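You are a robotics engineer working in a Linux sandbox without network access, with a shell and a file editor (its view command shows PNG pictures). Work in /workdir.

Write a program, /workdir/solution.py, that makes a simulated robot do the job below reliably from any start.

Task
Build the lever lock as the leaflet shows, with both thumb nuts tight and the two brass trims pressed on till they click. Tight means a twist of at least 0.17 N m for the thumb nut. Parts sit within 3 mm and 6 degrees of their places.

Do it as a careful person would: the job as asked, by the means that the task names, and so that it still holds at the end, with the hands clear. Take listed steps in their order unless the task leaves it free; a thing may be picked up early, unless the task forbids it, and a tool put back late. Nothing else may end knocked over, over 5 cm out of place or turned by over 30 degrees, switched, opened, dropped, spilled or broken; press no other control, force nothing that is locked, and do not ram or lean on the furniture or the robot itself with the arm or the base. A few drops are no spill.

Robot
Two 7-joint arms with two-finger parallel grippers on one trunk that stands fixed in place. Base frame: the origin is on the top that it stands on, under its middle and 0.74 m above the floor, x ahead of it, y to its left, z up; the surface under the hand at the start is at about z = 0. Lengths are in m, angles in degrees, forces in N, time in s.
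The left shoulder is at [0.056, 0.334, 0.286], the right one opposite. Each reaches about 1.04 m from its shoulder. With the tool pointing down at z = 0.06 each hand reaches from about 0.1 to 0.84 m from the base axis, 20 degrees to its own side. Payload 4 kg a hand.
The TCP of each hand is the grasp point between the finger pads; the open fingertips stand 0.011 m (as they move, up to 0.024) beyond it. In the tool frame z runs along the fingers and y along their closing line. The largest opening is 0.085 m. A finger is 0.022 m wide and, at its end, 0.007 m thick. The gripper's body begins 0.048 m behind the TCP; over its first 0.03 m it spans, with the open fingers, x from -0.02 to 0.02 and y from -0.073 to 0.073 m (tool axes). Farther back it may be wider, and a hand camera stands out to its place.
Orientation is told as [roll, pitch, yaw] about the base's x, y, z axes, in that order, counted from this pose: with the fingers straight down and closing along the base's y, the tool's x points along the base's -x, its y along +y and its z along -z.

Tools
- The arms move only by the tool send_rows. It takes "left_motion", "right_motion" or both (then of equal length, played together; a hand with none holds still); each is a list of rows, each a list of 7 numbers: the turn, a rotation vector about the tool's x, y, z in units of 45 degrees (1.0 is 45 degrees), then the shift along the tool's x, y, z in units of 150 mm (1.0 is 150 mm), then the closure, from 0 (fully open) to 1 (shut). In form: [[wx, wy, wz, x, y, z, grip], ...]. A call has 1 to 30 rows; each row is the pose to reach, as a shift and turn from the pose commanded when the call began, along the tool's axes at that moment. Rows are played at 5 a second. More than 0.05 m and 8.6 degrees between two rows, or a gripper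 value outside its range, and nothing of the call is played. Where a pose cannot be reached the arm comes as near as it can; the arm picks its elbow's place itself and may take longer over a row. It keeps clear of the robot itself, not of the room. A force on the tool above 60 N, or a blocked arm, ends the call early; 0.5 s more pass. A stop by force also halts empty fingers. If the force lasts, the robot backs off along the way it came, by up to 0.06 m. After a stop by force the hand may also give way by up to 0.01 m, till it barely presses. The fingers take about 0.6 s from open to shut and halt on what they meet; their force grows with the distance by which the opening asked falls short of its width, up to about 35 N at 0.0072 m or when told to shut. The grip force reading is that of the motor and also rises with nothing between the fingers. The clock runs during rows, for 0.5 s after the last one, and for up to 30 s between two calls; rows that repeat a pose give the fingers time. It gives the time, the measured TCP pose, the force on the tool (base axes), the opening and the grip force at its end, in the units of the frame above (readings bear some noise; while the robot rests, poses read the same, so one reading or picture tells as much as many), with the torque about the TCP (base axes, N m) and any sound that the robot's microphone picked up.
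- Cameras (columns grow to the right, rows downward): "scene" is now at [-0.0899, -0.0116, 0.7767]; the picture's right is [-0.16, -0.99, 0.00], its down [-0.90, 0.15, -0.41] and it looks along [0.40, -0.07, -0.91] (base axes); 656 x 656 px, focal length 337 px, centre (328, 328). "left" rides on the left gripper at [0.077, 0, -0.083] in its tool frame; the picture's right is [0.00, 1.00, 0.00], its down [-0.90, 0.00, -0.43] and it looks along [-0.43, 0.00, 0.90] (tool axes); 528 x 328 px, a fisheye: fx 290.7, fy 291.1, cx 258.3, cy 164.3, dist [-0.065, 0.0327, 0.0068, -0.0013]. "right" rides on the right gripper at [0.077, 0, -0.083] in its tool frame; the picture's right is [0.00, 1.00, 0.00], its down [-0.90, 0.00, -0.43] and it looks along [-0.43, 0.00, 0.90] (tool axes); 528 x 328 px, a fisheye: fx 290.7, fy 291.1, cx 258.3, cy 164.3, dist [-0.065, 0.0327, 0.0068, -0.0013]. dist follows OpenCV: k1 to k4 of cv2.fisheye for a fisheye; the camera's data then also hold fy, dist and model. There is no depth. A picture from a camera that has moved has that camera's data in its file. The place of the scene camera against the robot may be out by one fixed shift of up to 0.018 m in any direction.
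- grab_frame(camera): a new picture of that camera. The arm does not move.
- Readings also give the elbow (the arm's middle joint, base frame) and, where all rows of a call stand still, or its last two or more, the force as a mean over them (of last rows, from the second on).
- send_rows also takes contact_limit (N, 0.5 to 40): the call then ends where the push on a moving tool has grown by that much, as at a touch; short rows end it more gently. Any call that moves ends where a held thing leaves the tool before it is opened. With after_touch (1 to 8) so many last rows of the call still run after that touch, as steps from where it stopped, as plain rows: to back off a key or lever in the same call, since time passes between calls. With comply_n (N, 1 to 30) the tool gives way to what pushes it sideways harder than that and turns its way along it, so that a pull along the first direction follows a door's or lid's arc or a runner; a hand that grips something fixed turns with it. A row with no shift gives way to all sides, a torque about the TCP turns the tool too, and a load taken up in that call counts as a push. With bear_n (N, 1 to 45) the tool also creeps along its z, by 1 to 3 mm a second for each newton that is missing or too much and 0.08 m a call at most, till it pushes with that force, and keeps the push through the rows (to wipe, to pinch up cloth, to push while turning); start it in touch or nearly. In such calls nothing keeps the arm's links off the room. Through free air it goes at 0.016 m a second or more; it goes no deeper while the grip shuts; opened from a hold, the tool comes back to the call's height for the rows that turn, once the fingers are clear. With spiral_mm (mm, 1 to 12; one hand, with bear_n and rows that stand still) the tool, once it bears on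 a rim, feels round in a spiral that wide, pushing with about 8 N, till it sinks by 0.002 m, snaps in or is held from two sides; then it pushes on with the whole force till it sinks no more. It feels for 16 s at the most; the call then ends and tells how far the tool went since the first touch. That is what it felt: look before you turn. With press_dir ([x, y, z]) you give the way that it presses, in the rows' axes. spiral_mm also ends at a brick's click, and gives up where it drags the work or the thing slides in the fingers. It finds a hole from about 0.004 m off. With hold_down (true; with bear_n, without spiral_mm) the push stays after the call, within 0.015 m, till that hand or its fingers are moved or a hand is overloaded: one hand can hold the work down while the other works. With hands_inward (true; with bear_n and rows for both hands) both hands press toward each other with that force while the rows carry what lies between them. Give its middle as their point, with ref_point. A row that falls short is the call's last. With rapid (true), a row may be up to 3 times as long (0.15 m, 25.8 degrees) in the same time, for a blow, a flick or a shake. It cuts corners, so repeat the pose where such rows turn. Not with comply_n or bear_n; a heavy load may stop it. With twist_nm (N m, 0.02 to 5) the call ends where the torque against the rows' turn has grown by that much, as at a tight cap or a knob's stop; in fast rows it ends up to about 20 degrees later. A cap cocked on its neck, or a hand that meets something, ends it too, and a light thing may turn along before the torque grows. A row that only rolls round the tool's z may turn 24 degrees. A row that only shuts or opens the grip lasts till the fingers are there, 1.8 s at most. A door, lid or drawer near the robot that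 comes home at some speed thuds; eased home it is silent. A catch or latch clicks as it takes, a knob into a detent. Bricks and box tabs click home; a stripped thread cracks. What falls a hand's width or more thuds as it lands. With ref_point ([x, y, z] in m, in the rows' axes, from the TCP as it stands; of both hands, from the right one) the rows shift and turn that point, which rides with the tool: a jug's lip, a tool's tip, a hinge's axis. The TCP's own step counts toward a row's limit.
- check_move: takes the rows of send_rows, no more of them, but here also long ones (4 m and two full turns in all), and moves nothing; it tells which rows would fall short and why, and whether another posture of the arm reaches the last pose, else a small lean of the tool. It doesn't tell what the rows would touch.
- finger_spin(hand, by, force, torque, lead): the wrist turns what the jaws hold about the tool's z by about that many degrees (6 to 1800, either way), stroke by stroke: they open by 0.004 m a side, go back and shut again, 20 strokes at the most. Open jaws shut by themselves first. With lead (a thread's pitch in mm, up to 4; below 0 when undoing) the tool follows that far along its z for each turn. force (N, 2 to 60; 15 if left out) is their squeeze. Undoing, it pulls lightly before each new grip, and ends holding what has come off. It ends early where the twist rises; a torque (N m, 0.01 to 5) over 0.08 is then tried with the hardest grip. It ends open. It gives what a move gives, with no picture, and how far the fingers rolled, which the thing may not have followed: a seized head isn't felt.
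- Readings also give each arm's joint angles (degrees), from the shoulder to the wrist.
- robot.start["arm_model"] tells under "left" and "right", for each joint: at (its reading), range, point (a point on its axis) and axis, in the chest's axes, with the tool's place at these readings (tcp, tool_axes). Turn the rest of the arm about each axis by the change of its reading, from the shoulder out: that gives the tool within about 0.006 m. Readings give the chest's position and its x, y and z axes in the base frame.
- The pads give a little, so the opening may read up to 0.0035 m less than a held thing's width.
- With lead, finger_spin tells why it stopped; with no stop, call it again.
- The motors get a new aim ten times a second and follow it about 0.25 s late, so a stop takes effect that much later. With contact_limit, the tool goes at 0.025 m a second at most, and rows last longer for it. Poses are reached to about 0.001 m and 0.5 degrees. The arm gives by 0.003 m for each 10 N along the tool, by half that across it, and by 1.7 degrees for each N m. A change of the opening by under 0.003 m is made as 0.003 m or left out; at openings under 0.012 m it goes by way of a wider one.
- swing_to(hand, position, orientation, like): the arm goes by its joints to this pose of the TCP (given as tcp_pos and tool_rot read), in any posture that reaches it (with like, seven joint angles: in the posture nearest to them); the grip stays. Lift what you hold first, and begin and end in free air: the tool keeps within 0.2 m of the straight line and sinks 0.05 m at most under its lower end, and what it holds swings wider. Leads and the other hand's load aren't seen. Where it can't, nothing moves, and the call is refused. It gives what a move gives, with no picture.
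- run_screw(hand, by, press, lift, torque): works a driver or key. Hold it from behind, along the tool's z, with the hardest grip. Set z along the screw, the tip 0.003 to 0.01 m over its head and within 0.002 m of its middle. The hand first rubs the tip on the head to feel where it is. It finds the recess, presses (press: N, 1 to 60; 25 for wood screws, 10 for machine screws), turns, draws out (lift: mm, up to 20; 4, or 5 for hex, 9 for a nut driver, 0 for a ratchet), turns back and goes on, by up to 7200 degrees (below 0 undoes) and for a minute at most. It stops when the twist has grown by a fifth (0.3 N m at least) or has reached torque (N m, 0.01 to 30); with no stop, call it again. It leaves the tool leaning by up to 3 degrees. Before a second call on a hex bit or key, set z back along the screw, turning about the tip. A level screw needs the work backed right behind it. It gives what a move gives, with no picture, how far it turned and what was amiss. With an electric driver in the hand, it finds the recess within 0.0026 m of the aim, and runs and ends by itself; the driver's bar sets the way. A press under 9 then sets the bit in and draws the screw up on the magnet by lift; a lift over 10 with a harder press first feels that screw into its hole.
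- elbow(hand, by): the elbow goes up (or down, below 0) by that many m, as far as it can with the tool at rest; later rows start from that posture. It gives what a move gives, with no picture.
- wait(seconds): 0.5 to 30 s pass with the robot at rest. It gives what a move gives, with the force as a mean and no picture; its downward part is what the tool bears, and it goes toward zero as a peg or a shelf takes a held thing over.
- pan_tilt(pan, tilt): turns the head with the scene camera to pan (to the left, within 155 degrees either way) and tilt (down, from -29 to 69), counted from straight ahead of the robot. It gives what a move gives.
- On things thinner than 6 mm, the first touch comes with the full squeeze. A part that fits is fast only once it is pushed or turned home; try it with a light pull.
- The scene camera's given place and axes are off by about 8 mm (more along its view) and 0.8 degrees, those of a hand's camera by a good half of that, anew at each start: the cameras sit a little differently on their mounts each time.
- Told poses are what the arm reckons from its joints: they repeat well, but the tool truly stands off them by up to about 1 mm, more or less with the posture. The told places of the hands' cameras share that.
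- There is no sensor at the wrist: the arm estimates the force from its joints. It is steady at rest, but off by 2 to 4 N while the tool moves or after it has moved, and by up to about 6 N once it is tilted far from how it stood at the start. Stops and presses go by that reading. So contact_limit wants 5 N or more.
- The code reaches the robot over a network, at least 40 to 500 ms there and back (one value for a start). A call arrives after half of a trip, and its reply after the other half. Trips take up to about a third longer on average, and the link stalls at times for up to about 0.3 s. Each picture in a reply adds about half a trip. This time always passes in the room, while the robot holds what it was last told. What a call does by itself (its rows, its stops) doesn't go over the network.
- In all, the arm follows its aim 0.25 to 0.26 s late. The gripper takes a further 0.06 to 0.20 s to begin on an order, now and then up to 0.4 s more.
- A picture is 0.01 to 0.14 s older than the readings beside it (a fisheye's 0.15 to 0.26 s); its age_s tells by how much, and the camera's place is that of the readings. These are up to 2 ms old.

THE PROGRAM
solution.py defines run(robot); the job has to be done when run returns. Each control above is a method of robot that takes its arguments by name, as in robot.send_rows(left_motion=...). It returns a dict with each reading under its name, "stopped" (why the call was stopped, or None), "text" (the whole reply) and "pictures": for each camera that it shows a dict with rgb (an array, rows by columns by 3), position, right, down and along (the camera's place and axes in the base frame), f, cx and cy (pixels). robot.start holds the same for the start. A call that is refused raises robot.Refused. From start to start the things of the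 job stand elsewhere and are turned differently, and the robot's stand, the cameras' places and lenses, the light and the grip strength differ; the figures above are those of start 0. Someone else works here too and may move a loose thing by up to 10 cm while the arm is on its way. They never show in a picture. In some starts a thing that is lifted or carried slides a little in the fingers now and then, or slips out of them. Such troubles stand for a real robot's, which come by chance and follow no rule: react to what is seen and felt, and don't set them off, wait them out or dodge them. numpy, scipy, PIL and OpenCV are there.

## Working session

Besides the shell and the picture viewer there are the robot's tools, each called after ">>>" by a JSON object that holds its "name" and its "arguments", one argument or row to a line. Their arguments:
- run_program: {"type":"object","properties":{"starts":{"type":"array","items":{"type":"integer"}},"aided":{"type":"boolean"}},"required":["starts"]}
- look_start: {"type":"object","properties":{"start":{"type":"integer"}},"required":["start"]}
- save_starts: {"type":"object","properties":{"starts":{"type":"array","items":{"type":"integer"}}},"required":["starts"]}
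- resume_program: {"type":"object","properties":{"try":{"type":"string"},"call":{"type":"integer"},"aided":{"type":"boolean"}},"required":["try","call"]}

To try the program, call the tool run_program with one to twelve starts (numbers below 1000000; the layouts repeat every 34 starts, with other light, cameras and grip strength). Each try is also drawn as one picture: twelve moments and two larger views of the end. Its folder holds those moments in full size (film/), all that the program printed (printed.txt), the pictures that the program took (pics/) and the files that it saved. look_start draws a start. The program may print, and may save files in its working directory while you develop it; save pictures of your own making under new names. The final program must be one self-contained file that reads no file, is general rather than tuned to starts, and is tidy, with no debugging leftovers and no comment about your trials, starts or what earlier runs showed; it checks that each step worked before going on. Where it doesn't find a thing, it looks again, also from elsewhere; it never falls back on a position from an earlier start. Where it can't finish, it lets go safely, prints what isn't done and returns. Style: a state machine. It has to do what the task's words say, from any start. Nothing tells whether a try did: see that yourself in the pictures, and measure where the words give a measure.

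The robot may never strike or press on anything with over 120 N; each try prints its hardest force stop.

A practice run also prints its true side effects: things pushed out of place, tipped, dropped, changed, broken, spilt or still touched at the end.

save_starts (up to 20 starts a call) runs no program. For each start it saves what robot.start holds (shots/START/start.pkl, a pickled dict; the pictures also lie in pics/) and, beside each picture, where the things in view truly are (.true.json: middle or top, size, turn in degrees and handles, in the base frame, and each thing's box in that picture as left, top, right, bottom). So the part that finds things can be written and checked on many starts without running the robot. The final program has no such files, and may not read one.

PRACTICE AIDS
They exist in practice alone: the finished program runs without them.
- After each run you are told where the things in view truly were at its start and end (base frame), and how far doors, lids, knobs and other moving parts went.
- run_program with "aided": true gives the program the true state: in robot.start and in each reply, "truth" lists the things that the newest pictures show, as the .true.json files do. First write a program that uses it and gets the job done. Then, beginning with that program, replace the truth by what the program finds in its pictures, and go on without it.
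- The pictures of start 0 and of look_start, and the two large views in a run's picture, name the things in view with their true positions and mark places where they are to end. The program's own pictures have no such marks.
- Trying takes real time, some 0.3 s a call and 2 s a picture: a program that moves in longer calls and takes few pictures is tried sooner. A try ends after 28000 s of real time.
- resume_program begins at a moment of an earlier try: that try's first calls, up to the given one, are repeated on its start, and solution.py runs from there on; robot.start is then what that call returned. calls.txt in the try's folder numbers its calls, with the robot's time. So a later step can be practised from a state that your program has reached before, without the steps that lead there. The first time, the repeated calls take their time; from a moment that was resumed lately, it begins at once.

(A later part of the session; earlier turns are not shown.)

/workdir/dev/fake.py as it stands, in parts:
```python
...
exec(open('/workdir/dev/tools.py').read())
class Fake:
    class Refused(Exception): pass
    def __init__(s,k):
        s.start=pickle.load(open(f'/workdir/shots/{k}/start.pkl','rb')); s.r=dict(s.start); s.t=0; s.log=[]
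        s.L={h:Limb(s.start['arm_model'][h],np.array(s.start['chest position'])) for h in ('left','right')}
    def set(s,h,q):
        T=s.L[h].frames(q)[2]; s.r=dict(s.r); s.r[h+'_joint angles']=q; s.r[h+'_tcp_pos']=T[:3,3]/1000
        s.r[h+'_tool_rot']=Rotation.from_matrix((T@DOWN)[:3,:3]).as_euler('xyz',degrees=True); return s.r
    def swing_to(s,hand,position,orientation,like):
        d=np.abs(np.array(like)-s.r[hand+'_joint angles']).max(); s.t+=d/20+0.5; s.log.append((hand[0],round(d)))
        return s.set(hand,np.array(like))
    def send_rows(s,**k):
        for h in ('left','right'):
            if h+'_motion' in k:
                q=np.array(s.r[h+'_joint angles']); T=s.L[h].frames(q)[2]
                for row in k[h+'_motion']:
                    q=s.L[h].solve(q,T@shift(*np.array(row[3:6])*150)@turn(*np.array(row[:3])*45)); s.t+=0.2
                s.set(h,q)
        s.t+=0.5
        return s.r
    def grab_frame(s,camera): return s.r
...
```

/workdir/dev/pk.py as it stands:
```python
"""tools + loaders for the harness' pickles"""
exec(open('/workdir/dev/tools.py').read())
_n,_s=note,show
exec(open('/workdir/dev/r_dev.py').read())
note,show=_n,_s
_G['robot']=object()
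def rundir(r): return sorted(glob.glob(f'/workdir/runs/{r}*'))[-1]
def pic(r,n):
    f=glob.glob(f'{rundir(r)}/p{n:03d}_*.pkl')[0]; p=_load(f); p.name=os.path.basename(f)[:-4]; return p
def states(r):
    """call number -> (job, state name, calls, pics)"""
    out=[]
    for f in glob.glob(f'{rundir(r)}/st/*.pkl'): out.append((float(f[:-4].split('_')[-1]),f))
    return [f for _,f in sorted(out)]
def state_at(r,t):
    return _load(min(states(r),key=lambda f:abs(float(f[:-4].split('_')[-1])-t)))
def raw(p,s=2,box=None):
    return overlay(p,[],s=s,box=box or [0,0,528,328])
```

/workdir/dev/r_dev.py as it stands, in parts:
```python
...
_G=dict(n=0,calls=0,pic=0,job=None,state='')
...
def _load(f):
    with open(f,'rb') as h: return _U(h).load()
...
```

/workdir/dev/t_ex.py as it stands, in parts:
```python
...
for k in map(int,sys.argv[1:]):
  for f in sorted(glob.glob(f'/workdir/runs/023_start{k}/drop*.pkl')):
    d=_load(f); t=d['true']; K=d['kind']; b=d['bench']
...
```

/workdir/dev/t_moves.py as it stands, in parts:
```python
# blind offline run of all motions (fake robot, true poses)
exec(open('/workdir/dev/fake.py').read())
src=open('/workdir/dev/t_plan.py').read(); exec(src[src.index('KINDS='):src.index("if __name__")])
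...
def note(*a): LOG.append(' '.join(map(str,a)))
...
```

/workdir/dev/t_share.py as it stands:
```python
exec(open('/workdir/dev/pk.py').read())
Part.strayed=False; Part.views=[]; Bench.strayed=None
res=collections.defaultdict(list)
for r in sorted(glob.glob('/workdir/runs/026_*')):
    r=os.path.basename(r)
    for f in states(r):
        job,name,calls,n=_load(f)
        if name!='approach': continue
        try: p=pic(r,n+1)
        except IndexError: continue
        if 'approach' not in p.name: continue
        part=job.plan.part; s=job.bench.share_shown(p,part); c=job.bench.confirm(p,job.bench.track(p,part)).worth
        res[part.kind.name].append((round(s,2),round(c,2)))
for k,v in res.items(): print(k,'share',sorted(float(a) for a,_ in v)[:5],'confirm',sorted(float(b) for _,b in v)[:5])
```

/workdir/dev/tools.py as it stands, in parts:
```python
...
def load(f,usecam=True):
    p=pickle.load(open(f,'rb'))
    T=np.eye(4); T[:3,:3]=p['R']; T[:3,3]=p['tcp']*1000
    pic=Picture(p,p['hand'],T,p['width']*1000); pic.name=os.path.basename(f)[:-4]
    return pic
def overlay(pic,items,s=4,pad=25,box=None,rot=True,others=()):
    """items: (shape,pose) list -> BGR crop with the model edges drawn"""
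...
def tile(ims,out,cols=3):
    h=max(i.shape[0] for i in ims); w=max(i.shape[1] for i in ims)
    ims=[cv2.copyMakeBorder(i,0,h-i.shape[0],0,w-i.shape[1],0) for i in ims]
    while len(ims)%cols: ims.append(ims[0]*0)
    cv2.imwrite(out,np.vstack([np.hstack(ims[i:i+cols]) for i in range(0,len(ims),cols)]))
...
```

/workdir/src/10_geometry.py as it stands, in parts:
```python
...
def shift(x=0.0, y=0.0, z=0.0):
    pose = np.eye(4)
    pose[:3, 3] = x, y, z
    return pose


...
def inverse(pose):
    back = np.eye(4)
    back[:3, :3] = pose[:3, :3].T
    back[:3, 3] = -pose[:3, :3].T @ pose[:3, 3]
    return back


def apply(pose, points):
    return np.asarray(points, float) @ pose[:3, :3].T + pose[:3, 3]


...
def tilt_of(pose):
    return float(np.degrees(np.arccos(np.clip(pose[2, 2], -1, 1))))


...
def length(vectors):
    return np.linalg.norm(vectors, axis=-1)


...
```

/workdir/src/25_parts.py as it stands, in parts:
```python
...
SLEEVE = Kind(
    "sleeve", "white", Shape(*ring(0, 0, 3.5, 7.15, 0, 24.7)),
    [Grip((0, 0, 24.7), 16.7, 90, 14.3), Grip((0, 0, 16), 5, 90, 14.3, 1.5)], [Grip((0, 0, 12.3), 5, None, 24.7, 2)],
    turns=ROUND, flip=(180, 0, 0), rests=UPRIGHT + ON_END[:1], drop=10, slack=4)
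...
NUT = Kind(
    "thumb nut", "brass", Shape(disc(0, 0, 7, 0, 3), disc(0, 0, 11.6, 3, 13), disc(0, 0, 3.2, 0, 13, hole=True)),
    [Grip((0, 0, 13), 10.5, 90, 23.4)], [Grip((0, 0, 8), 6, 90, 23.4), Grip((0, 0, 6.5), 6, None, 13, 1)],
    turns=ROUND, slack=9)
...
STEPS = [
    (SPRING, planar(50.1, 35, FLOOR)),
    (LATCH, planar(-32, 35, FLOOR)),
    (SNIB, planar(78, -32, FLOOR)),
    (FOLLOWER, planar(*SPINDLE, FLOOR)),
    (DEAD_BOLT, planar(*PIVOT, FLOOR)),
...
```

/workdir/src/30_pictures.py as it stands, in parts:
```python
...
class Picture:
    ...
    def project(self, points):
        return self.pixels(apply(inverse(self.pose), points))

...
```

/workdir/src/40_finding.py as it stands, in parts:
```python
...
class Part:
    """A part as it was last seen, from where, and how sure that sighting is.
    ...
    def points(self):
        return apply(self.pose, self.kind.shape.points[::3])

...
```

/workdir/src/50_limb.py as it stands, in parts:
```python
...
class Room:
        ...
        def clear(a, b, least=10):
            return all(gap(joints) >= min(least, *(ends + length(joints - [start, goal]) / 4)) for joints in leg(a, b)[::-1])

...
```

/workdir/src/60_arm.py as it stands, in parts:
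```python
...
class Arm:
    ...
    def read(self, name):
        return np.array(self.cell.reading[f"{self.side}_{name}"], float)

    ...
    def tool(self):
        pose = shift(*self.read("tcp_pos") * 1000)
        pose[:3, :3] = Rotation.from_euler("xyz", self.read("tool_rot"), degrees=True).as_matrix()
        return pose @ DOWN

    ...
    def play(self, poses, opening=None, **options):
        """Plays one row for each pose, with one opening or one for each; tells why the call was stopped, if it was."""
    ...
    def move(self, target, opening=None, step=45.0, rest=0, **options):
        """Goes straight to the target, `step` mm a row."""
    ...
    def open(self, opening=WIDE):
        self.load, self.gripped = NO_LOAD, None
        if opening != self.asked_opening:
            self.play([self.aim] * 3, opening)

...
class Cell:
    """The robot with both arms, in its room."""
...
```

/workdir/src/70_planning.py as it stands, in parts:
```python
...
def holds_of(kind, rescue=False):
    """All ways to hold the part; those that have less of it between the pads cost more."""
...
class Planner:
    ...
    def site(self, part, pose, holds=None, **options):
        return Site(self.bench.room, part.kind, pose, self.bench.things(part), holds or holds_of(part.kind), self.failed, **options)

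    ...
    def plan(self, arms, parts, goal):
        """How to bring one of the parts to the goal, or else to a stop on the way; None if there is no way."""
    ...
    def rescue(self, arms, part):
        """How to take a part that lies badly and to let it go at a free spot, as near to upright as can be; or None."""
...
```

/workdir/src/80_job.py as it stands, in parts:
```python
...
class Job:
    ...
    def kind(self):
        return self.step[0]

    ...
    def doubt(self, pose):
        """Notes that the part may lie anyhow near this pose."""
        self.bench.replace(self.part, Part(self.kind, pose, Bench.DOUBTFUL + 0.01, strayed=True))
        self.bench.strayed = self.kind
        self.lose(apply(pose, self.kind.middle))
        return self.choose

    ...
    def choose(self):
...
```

```bash
cd /workdir && sed -i "s/if name!='approach': continue/if name!='grasp': continue/; s/p=pic(r,n+1)/p=pic(r,n)/; s/confirm(p,job.bench.track(p,part))/confirm(p,part)/" dev/t_share.py && OMP_NUM_THREADS=1 timeout 550 python dev/t_share.py; cat /tmp/fa.txt /tmp/fb.txt | cut -c1-220
```

```text
spring share [0.97, 0.99, 1.0, 1.0, 1.0] confirm [0.67, 0.7, 0.72, 0.73, 0.74]
latch bolt share [1.0, 1.0, 1.0, 1.0, 1.0] confirm [0.81, 0.82, 0.83, 0.84, 0.84]
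snib share [1.0, 1.0, 1.0, 1.0, 1.0] confirm [0.54, 0.61, 0.62, 0.65, 0.65]
follower share [1.0, 1.0, 1.0, 1.0, 1.0] confirm [0.44, 0.51, 0.53, 0.54, 0.56]
dead bolt share [1.0, 1.0, 1.0, 1.0, 1.0] confirm [0.74, 0.76, 0.76, 0.77, 0.77]
red lever share [1.0, 1.0, 1.0, 1.0, 1.0] confirm [0.78, 0.8, 0.81, 0.82, 0.82]
blue lever share [1.0, 1.0, 1.0, 1.0, 1.0] confirm [0.81, 0.82, 0.82, 0.84, 0.84]
yellow lever share [1.0, 1.0, 1.0, 1.0, 1.0] confirm [0.77, 0.84, 0.85, 0.85, 0.86]
green lever share [1.0, 1.0, 1.0, 1.0, 1.0] confirm [0.84, 0.84, 0.84, 0.85, 0.85]
purple lever share [1.0, 1.0, 1.0, 1.0, 1.0] confirm [0.78, 0.78, 0.82, 0.84, 0.84]
sleeve share [0.85, 1.0, 1.0, 1.0, 1.0] confirm [0.56, 0.57, 0.58, 0.6, 0.6]
key barrel share [1.0, 1.0, 1.0, 1.0, 1.0] confirm [0.56, 0.7, 0.72, 0.73, 0.74]
clear plate share [0.95, 0.95, 0.96, 0.96, 0.97] confirm [0.43, 0.43, 0.45, 0.54, 0.59]
thumb nut share [1.0, 1.0, 1.0, 1.0, 1.0] confirm [0.75, 0.81, 0.82, 0.87, 0.88]
oval trim share [1.0, 1.0, 1.0, 1.0, 1.0] confirm [0.71, 0.71, 0.72, 0.74, 0.75]
round trim share [1.0, 1.0, 1.0, 1.0, 1.0] confirm [0.77, 0.78, 0.83, 0.83, 0.84]
key share [1.0, 1.0, 1.0, 1.0, 1.0] confirm [0.43, 0.66, 0.68, 0.68, 0.69]
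knob share [1.0, 1.0, 1.0, 1.0, 1.0] confirm [0.74, 0.77, 0.78, 0.79, 0.81]
0: 19s [11, 6, 2, 0, 0, 0, 0, 0, 0] []
4: 19s [11, 5, 2, 1, 1, 0, 0, 0, 0] [] BAD key barrel 0mm 25deg w0.81
35: 15s [11, 10, 4, 0, 0, 0, 0, 0] [] BAD spring 4mm 153deg w0.66
39: 25s [10, 8, 6, 1, 0, 0, 0, 0, 0] [] BAD spring 3mm 13deg w0.69
41: 26s [11, 6, 3, 1, 1, 1, 1, 1] [('spring', 0.54)]
43: 24s [13, 9, 5, 3, 2, 2, 1, 1, 0] [] BAD spring 2mm 13deg w0.67
45: 18s [8, 6, 1, 1, 1, 1, 1, 1] [('yellow lever', 0.56), ('spring', 0.53)] BAD spring 492mm 76deg w0.53
47: 24s [14, 6, 2, 2, 2, 1, 1, 1, 1] [('spring', 0.53)] BAD spring 3mm 150deg w0.53 BAD sleeve 11mm 1deg w0.80
49: 15s [9, 6, 1, 0, 0, 0, 0, 0, 0] []
51: 20s [14, 6, 5, 1, 1, 1, 0] [('spring', 0.58)]
53: 20s [11, 6, 5, 2, 1, 1, 0, 0, 0] [] BAD key barrel 1mm 15deg w0.69
55: 17s [11, 7, 5, 2, 1, 1, 0, 0] [] BAD key barrel 1mm 32deg w0.80
57: 20s [13, 9, 4, 1] [] MISSING oval trim
59: 15s [8, 3, 3, 1, 1, 0, 0, 0] [] BAD key barrel 0mm 22deg w0.80
61: 24s [11, 7, 4, 2, 1, 1, 1, 1] [('spring', 0.31)] BAD spring 471mm 17deg w0.31
63: 16s [12, 6, 3, 0, 0, 0, 0, 0] [('spring', 0.56)]
65: 23s [14, 7, 3, 0, 0, 0, 0, 0] []
2: 26s [12, 10, 4, 4, 1, 0, 0] []
33: 20s [13, 11, 5, 1, 1, 0, 0, 0] [('green lever', 0.56)]
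37: 23s [9, 4, 2, 0, 0, 0, 0] [] BAD key barrel 0mm 116deg w0.67
40: 28s [13, 10, 5, 2, 1, 0, 0, 0] [('lever board', 0.58)] BAD key barrel 1mm 25deg w0.79
42: 25s [9, 2, 2, 2, 2, 1, 1, 1] [('spring', 0.47)] BAD key barrel 1mm 71deg w0.71
44: 20s [13, 10, 3, 1, 0, 0, 0, 0] []
46: 21s [12, 8, 4, 2, 2, 0, 0, 0, 0] [] BAD spring 2mm 14deg w0.64
48: 19s [11, 4, 3, 1, 1, 0, 0, 0, 0] [] BAD key barrel 0mm 22deg w0.70
50: 17s [11, 4, 1, 1, 1, 0, 0, 0] [] BAD key barrel 1mm 46deg w0.87
52: 18s [13, 8, 5, 1, 1, 1, 1, 1] [('spring', 0.42)] BAD spring 4mm 120deg w0.42 BAD key barrel 1mm 105deg w0.77
54: 16s [13, 8, 2, 1, 1, 0, 0, 0] [('follower', 0.56)] BAD spring 9mm 104deg w0.59
56: 21s [13, 11, 3, 3, 1, 1, 1, 0] []
58: 18s [14, 8, 3, 1, 0, 0, 0, 0, 0] [] BAD spring 1mm 150deg w0.70
60: 14s [14, 7, 2, 0, 0, 0, 0] [('spring', 0.57)] BAD key barrel 1mm 25deg w0.74
```

```bash
cd /workdir && cat > dev/r_inj.py <<'EOF'


# ---- injected drops ----
_START=int(os.getcwd().split('start')[-1]); _R=np.random.default_rng(_START)
_EVERY=int(open('/workdir/dev/every.txt').read())
_DROPS={s:(_R.choice(['lift','mid','mid','case','high']),_R.uniform(0.15,0.95)) for s in range(20) if (s+_START)%_EVERY==0}
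def _drop(job,where):
    arm=job.arm; note('INJECT',job.kind.name,where,apply(inverse(job.bench.case),apply(arm.tool@job.plan.held,job.kind.middle)))
    g=arm.gripped; arm.gripped=None; arm.play([arm.aim]*4,arm.opening+10); arm.gripped=g; arm.play([arm.aim]*3,0)
    note('INJECT failed',arm.opening)
_bring=Cell.bring
def _brought(self,arm,tools,points,things):
    job=_G['job']; d=_DROPS.pop(len(job.bench.fitted),None)
    if not d: return _bring(self,arm,tools,points,things)
    if d[0]=='lift': _drop(job,'lift')
    if d[0]=='high': arm.move(shift(z=25)@arm.aim,step=8); _drop(job,'high')
    total=length((tools[0]-arm.aim)[:2,3]); sw=Arm.swing
    def swing(a,*x):
        sw(a,*x)
        if a is arm and d[0]=='mid' and length((tools[0]-arm.aim)[:2,3])<d[1]*total: _drop(job,'mid')
    Arm.swing=swing
    try: _bring(self,arm,tools,points,things)
    finally: Arm.swing=sw
    _drop(job,'case')
Cell.bring=_brought
EOF
echo 4 > dev/every.txt; cat /tmp/fb.txt | tail -3 | cut -c1-200; export OMP_NUM_THREADS=1; timeout 500 python dev/t_moves.py 0 4 14 & timeout 500 python dev/t_moves.py 9 17 29; wait
```

```text
58: 18s [14, 8, 3, 1, 0, 0, 0, 0, 0] [] BAD spring 1mm 150deg w0.70
60: 14s [14, 7, 2, 0, 0, 0, 0] [('spring', 0.57)] BAD key barrel 1mm 25deg w0.74
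62: 18s [12, 7, 2, 1, 0, 0, 0, 0] [] BAD key barrel 2mm 18deg w0.66
9 68s hops 7.6 15 | 
0 79s hops 8.2 20 | 
4 21s hops 7.4 14 | 
17 41s hops 7.9 17 | 
29 49s hops 7.6 15 | 
14 65s hops 8.5 21 | latch bolt: high
```

```bash
cd /workdir && cat > dev/t_ex2.py <<'EOF'
exec(open('/workdir/dev/pk.py').read())
_src=open('/workdir/dev/fake.py').read(); exec(_src[_src.index('class Fake'):])
Cell.call=_call
LOG=[]
def note(*a): LOG.append(' '.join(map(_fmt,a)))
for k in map(int,sys.argv[1:]):
  cell=Cell(Fake(k))
  for f in sorted(glob.glob(f'/workdir/runs/023_start{k}/drop*.pkl')):
    d=_load(f); t=d['true']; K=d['kind']; b=d['bench']
    if len(d['pics'])<3: continue
    for q in b.loose: q.strayed=False; q.views=[]
    b.loose=[q for q in b.loose if q.kind is not K or K in (NUT,SLEEVE)]; b.strayed=None
    cell.room=b.room; job=Job.__new__(Job); job.cell=cell; job.bench=b; job.planner=Planner(b); job.tries=collections.Counter(); job.part=job.plan=None; job.placed=False
    Job.step=property(lambda s:(K,dict(STEPS)[K])); P=d['pics'][1:3]
    class L:
        def look(s,spots,h,eyes,*a): return P[len(eyes)],None
    job.lookout=L(); c=np.array(t['centre'])*1000 if t else apply(d['lost'],K.middle)
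    job.doubt(shift(*(c-apply(d['lost'],K.middle))+(8,-8,0))@d['lost']); LOG.clear(); t0=time.time()
    try:
        s=job.choose(); s=s(); t1=time.time()
        if s==job.choose: s=s()
    except (Trouble,Stuck) as e: LOG.append(str(e))
    print(k,f[-6:-4],K.name,d['where'],t and t['tilt'],'%.0f+%.0fs'%(t1-t0,time.time()-t1),s.__name__,' | '.join(l for l in LOG if not l.startswith('sits'))[:260],flush=True)
EOF
export OMP_NUM_THREADS=1; timeout 570 python dev/t_ex2.py 6 > /tmp/x6.txt 2>&1 & timeout 570 python dev/t_ex2.py 12 > /tmp/x12.txt 2>&1; wait; cat /tmp/x6.txt /tmp/x12.txt
```

```text
6 00 red lever here 26 3+1s approach identify [0.12 0.79] | examined 0.79 [511.07 -117.20 7.38] [-8.93 7.80 0.38] 25.59 [229.51 25.80] | plan red lever right 10.50 False 10.45 36.00 4.00 6.79 63.00 0.00
6 01 key case 97 5+6s choose identify [0.36 0.91] | examined 0.91 [262.13 -100.78 28.05] [-7.87 8.22 -0.95] 93.69 [32.96 161.17]
6 02 thumb nut slip None 11+0s seek identify [0.02 0.12 0.29 0.25 0.24] | examined 0.29 [195.18 -341.53 15.83] [51.87 -149.73 -113.73] 63.65 [207.51 63.65]
6 03 key barrel here 90 2+1s approach identify [0.24 0.90] | examined 0.90 [280.72 130.17 8.70] [-7.28 8.17 -0.30] 89.91 [220.92 124.09] | plan key barrel left 8.92 False 41.91 48.00 3.52 5.82 17.80 0.00
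6 04 blue lever case 11 4+1s approach identify [0.13 0.75] | examined 0.75 [257.50 -130.23 29.06] [-8.50 7.77 0.06] 11.14 [54.89 28.46] | plan blue lever left 7.94 True 11.14 0.00 2.87 3.07 26 0.00
6 06 snib here 90 2+1s approach identify [0.25 0.66] | examined 0.66 [257.50 -10.64 13.86] [-8.50 8.36 -0.14] 89.68 [175.83 116.20] | plan snib right 20.05 False 8.38 45.00 0.75 5.09 20.00 45.00
6 07 yellow lever case 9 4+3s choose identify [0.06 0.80] | examined 0.80 [321.56 -134.03 28.30] [-8.44 7.97 -0.70] 7.22 [63.32 169.93]
Traceback (most recent call last):
  File "/workdir/dev/t_ex2.py", line 20, in <module>
    s=job.choose(); s=s(); t1=time.time()
                      ~^^
  File "/workdir/src/80_job.py", line 136, in examine
    return self.miss(pictures)
           ~~~~~~~~~^^^^^^^^^^
  File "/workdir/src/80_job.py", line 116, in miss
    self.bench.observe(picture)
    ~~~~~~~~~~~~~~~~~~^^^^^^^^^
  File "/workdir/src/40_finding.py", line 442, in observe
    self.search(picture, kinds)
    ~~~~~~~~~~~^^^^^^^^^^^^^^^^
  File "/workdir/src/40_finding.py", line 395, in search
    self.add([self.work_out([picture], kind, point, min(kind.radius, 40), 3)
    ~~~~~~~~^^^^^^^^^^^^^^^^^^^^^^^^^^^^^^^^^^^^^^^^^^^^^^^^^^^^^^^^^^^^^^^^
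  File "/workdir/src/40_finding.py", line 416, in add
    refuted = sum((old.kind, old.strayed) == (part.kind, part.strayed) and length(old.middle - part.middle) < 15
  File "/workdir/src/40_finding.py", line 416, in <genexpr>
    refuted = sum((old.kind, old.strayed) == (part.kind, part.strayed) and length(old.middle - part.middle) < 15
                             ^^^^^^^^^^^
AttributeError: 'Part' object has no attribute 'strayed'
12 00 red lever here 180 4+0s choose identify [0.14 0.81] | examined 0.81 [397.75 224.49 1.79] [-8.25 7.49 -0.21] 180.00 [241.44 180.00]
12 01 key case 119 5+6s approach identify [0.45 0.92] | examined 0.92 [472.30 -51.60 42.20] [-7.70 8.40 0.20] 119.45 [86.64 158.43] | plan key left 9.89 False 11.76 18.00 2.69 1.67 31.60 90.00
Traceback (most recent call last):
  File "/workdir/dev/t_ex2.py", line 20, in <module>
    s=job.choose(); s=s(); t1=time.time()
                      ~^^
  File "/workdir/src/80_job.py", line 143, in examine
    self.bench.observe(pictures[-1], found)
    ~~~~~~~~~~~~~~~~~~^^^^^^^^^^^^^^^^^^^^^
  File "/workdir/src/40_finding.py", line 442, in observe
    self.search(picture, kinds)
    ~~~~~~~~~~~^^^^^^^^^^^^^^^^
  File "/workdir/src/40_finding.py", line 393, in search
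    self.add([self.track(picture, Part(KEY, KEY_STAND))])
    ~~~~~~~~^^^^^^^^^^^^^^^^^^^^^^^^^^^^^^^^^^^^^^^^^^^^^
  File "/workdir/src/40_finding.py", line 416, in add
    refuted = sum((old.kind, old.strayed) == (part.kind, part.strayed) and length(old.middle - part.middle) < 15
  File "/workdir/src/40_finding.py", line 416, in <genexpr>
    refuted = sum((old.kind, old.strayed) == (part.kind, part.strayed) and length(old.middle - part.middle) < 15
                             ^^^^^^^^^^^
AttributeError: 'Part' object has no attribute 'strayed'
```

```bash
cd /workdir && sed -i 's/^Cell.call=_call/Cell.call=_call; Part.strayed=False; Part.views=[]/' dev/t_ex2.py && sed -i "s/^    print(k,f\[-6:-4\]/    if s==job.choose: _dump((job.bench,job.bench.of_kind(K)[0],k),f'\/tmp\/np_{k}_{f[-6:-4]}.pkl')\n&/" dev/t_ex2.py; export OMP_NUM_THREADS=1; timeout 570 python dev/t_ex2.py 6 > /tmp/x6.txt 2>&1 & timeout 570 python dev/t_ex2.py 12 25 > /tmp/x12.txt 2>&1; wait; cat /tmp/x6.txt /tmp/x12.txt | sed 's/| examined \([0-9.]*\) \[[^]]*\] \[[^]]*\]/ex \1/' | cut -c1-190
```

```text
6 00 red lever here 26 3+1s approach identify [0.12 0.79] ex 0.79 25.59 [229.51 25.80] | plan red lever right 10.50 False 10.45 36.00 4.00 6.79 63.00 0.00
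6 01 key case 97 5+6s choose identify [0.36 0.91] ex 0.91 93.69 [32.96 161.17]
6 02 thumb nut slip None 12+0s seek identify [0.02 0.12 0.29 0.25 0.24] ex 0.29 63.65 [207.51 63.65]
6 03 key barrel here 90 3+1s approach identify [0.24 0.90] ex 0.90 89.91 [220.92 124.09] | plan key barrel left 8.92 False 41.91 48.00 3.52 5.82 17.80 0.00
6 04 blue lever case 11 5+1s approach identify [0.13 0.75] ex 0.75 11.14 [54.89 28.46] | plan blue lever left 7.94 True 11.14 0.00 2.87 3.07 26 0.00
6 06 snib here 90 3+1s approach identify [0.25 0.66] ex 0.66 89.68 [175.83 116.20] | plan snib right 20.05 False 8.38 45.00 0.75 5.09 20.00 45.00
6 07 yellow lever case 9 5+3s choose identify [0.06 0.80] ex 0.80 7.22 [63.32 169.93]
6 08 oval trim bench None 6+0s seek identify [0.03 0.40 0.32] ex 0.40 89.17 [160.45 157.65]
6 09 latch bolt here 179 5+3s choose identify [0.09 0.80] ex 0.80 178.87 [195.70 179.41]
6 10 sleeve case 180 9+3s approach identify [0.12 0.53 0.46 0.51 0.69] ex 0.69 89.84 [134.98 89.94] | plan sleeve left 12.30 False 46.05 44.00 5.63 4.52 14.30 0.00
6 11 green lever here 0 5+1s approach identify [0.05 0.92] ex 0.92 0.28 [161.30 3.18] | plan green lever left 1.82 True 0.28 0.00 0.95 0.07 26 0.00
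6 12 knob here 76 4+0s approach identify [0.14 0.86] ex 0.86 76.00 [359.85 85.91] | plan knob left 7.46 True 56.00 20.00 4.99 1.71 36 0.00
6 13 dead bolt case 0 6+2s approach identify [0.38 0.77] ex 0.77 0.00 [181.23 116.44] | plan dead bolt right 3.89 True 5.00 5.00 0.60 0.49 28 0.00
6 14 round trim bench None 5+0s approach identify [0.03 0.26 0.87] ex 0.87 0.51 [145.44 6.49] | plan round trim left 0.38 True 0.51 0.00 0.37 0.01 33 0.00
6 15 spring here 0 4+10s approach identify [-0.22 0.71] ex 0.71 0.00 [173.94 33.26] | plan spring left 11.05 True 0.00 0.00 1.02 6.07 12.80 0.00
6 16 purple lever case 90 6+1s approach identify [0.09 0.72] ex 0.72 90.00 [52.04 94.55] | plan purple lever right 9.85 False 46.00 44.00 4.18 4.37 63.00 0.00
6 17 thumb nut bench None 11+0s approach identify [0.04 0.44 0.43 0.46 0.23] ex 0.46 0.62 [167.51 5.51] | plan thumb nut left 0.34 True 0.62 0.00 0.33 0.01 23.40 0.00
6 18 clear plate here 0 6+2s approach identify [0.18 0.68] ex 0.68 0.35 [282.72 31.30] | plan clear plate left 3.85 True 10.35 10.00 2.31 0.94 13.80 0.00
12 00 red lever here 180 3+0s choose identify [0.14 0.81] ex 0.81 180.00 [241.44 180.00]
12 01 key case 119 5+7s approach identify [0.45 0.92] ex 0.92 119.45 [86.64 158.43] | plan key left 9.89 False 11.76 18.00 2.69 1.67 31.60 90.00
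12 03 key barrel here None 5+1s approach identify [0.03 0.10 0.89] ex 0.89 0.46 [237.25 174.13] | plan key barrel left 1.21 True 0.46 0.00 0.86 0.35 17.80 0.00
12 04 blue lever case None 12+0s approach identify [0.05 0.18 0.88] ex 0.88 0.39 [117.02 65.08] | plan blue lever left 3.50 True 0.39 0.00 0.08 0.12 26 0.00
12 07 yellow lever case None 8+5s approach identify [0.11 0.27 0.70] ex 0.70 0.39 [57.24 37.79] | plan yellow lever right 10.57 True 10.26 10.00 6.87 1.00 26 0.00
12 08 oval trim bench None 4+0s approach identify [0.08 0.60 0.83] ex 0.83 0.36 [171.23 143.72] | plan oval trim right 1.14 True 0.36 0.00 0.22 0.92 24 0.00
12 09 latch bolt here None 10+1s approach identify [0.04 0.27 0.68] ex 0.68 89.84 [256.06 102.21] | plan latch bolt left 19.70 False 14.14 55.00 1.20 6.05 15.80 35.00
12 10 sleeve case None 9+3s approach identify [0.14 0.26 0.35 0.52 0.43] ex 0.52 89.90 [186.53 90.08] | plan sleeve left 11.31 False 42.38 48.00 3.71 4.34 14.30 0.00
12 11 green lever here None 7+2s approach identify [0.14 0.27 0.78] ex 0.78 9.74 [121.41 13.07] | plan green lever right 6.28 True 9.74 0.00 4.17 0.11 26 0.00
12 12 knob here None 12+19s approach identify [0.03 0.56 0.58 0.58 0.19] ex 0.58 76.00 [385.64 76.01] | plan knob right 12.46 True 52.55 28.00 5.83 3.68 36 0.00
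12 13 dead bolt case None 51+0s seek identify [0.11 0.26 0.35 0.37 0.19 0.36] ex 0.37 90.31 [110.06 178.55]
12 14 round trim slip None 4+4s approach identify [0.12 0.62] ex 0.62 46.72 [268.85 46.72] | plan round trim right 4.47 False 41.72 5.00 4.05 0.42 33.00 0.00
12 15 spring here None 4+1s approach identify [0.06 0.67] ex 0.67 23.43 [291.31 35.36] | plan spring left 2.39 False 23.43 0.00 2.14 0.04 12.80 0.00
12 17 thumb nut bench None 6+0s seek identify [0.04 0.11] ex 0.11 54.47 [179.62 54.47]
12 18 clear plate here None 11+0s approach identify [0.12 0.44 0.72] ex 0.72 0.41 [264.04 101.58] | plan clear plate right 0.35 True 0.41 0.00 0.24 0.11 13.80 0.00
25 01 key here 90 5+5s choose identify [0.34 0.73] ex 0.73 90.00 [310.57 91.47]
25 02 thumb nut here None 8+5s approach identify [0.04 0.11 0.46 0.40 0.40 0.14] ex 0.46 90.00 [378.35 90.02] | plan thumb nut right 11.53 False 38.00 45.00 6.20 3.79 23.40 7.00
```

```bash
cd /workdir && cat /tmp/x12.txt | tail -n +16 | sed 's/| examined \([0-9.]*\) \[[^]]*\] \[[^]]*\]/ex \1/' | cut -c1-190; cat > dev/t_np.py <<'EOF'
exec(open('/workdir/dev/pk.py').read())
_src=open('/workdir/dev/fake.py').read(); exec(_src[_src.index('class Fake'):])
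Cell.call=_call; Part.strayed=False; Part.views=[]
ims=[]
for f in sorted(glob.glob('/tmp/np_*.pkl')):
    b,part,k=_load(f); cell=Cell(Fake(k)); pl=Planner(b); K=part.kind
    calls=[]; wd=Planner.way_down
    pl.way_down=lambda p:(calls.append(p),wd(pl,p))[1]
    r=pl.rescue(cell.arms,part)
    holds=holds_of(K,rescue=True); s=pl.site(part,part.pose,holds)
    print(f,K.name,'z',part.points[:,2].min().round(1),'finite',np.isfinite(s.floors).sum(),'takes',[(round(c.cost,1),c.arm.side,round(180-tilt_of(c.take.tool)),c.width) for c in calls],r and r.cost)
    Q=pickle.load(open(f,'rb')) if 0 else None
    d=_load(f'/workdir/runs/023_start{k}/drop{f[-6:-4]}.pkl'); p=d['pics'][1]; q=p.project(part.middle).astype(int); p.name=f[8:]
    ims.append(overlay(p,[(K.shape,part.pose)],s=2,box=[q[0]-110,q[1]-90,q[0]+110,q[1]+90]))
tile(ims,'v/a.png',3)
EOF
OMP_NUM_THREADS=1 python dev/t_np.py
```

```text
25 01 key here 90 5+5s choose identify [0.34 0.73] ex 0.73 90.00 [310.57 91.47]
25 02 thumb nut here None 8+5s approach identify [0.04 0.11 0.46 0.40 0.40 0.14] ex 0.46 90.00 [378.35 90.02] | plan thumb nut right 11.53 False 38.00 45.00 6.20 3.79 23.40 7.00
/tmp/np_12_00.pkl red lever z -0.2 finite 0 takes [] None
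/tmp/np_25_01.pkl key z -0.1 finite 0 takes [] None
/tmp/np_6_01.pkl key z 22.7 finite 34 takes [] None
/tmp/np_6_07.pkl yellow lever z 22.4 finite 2 takes [] None
/tmp/np_6_09.pkl latch bolt z -0.0 finite 1120 takes [(np.float64(33.6), 'left', 47, np.float64(8.0)), (np.float64(34.2), 'left', 47, np.float64(8.0)), (np.float64(34.2), 'left', 47, np.float64(8.0)), (np.float64(34.3), 'left', 47, np.float64(8.0)), (np.float64(34.4), 'left', 47, np.float64(8.0)), (np.float64(34.4), 'left', 47, np.float64(8.0))] None
```

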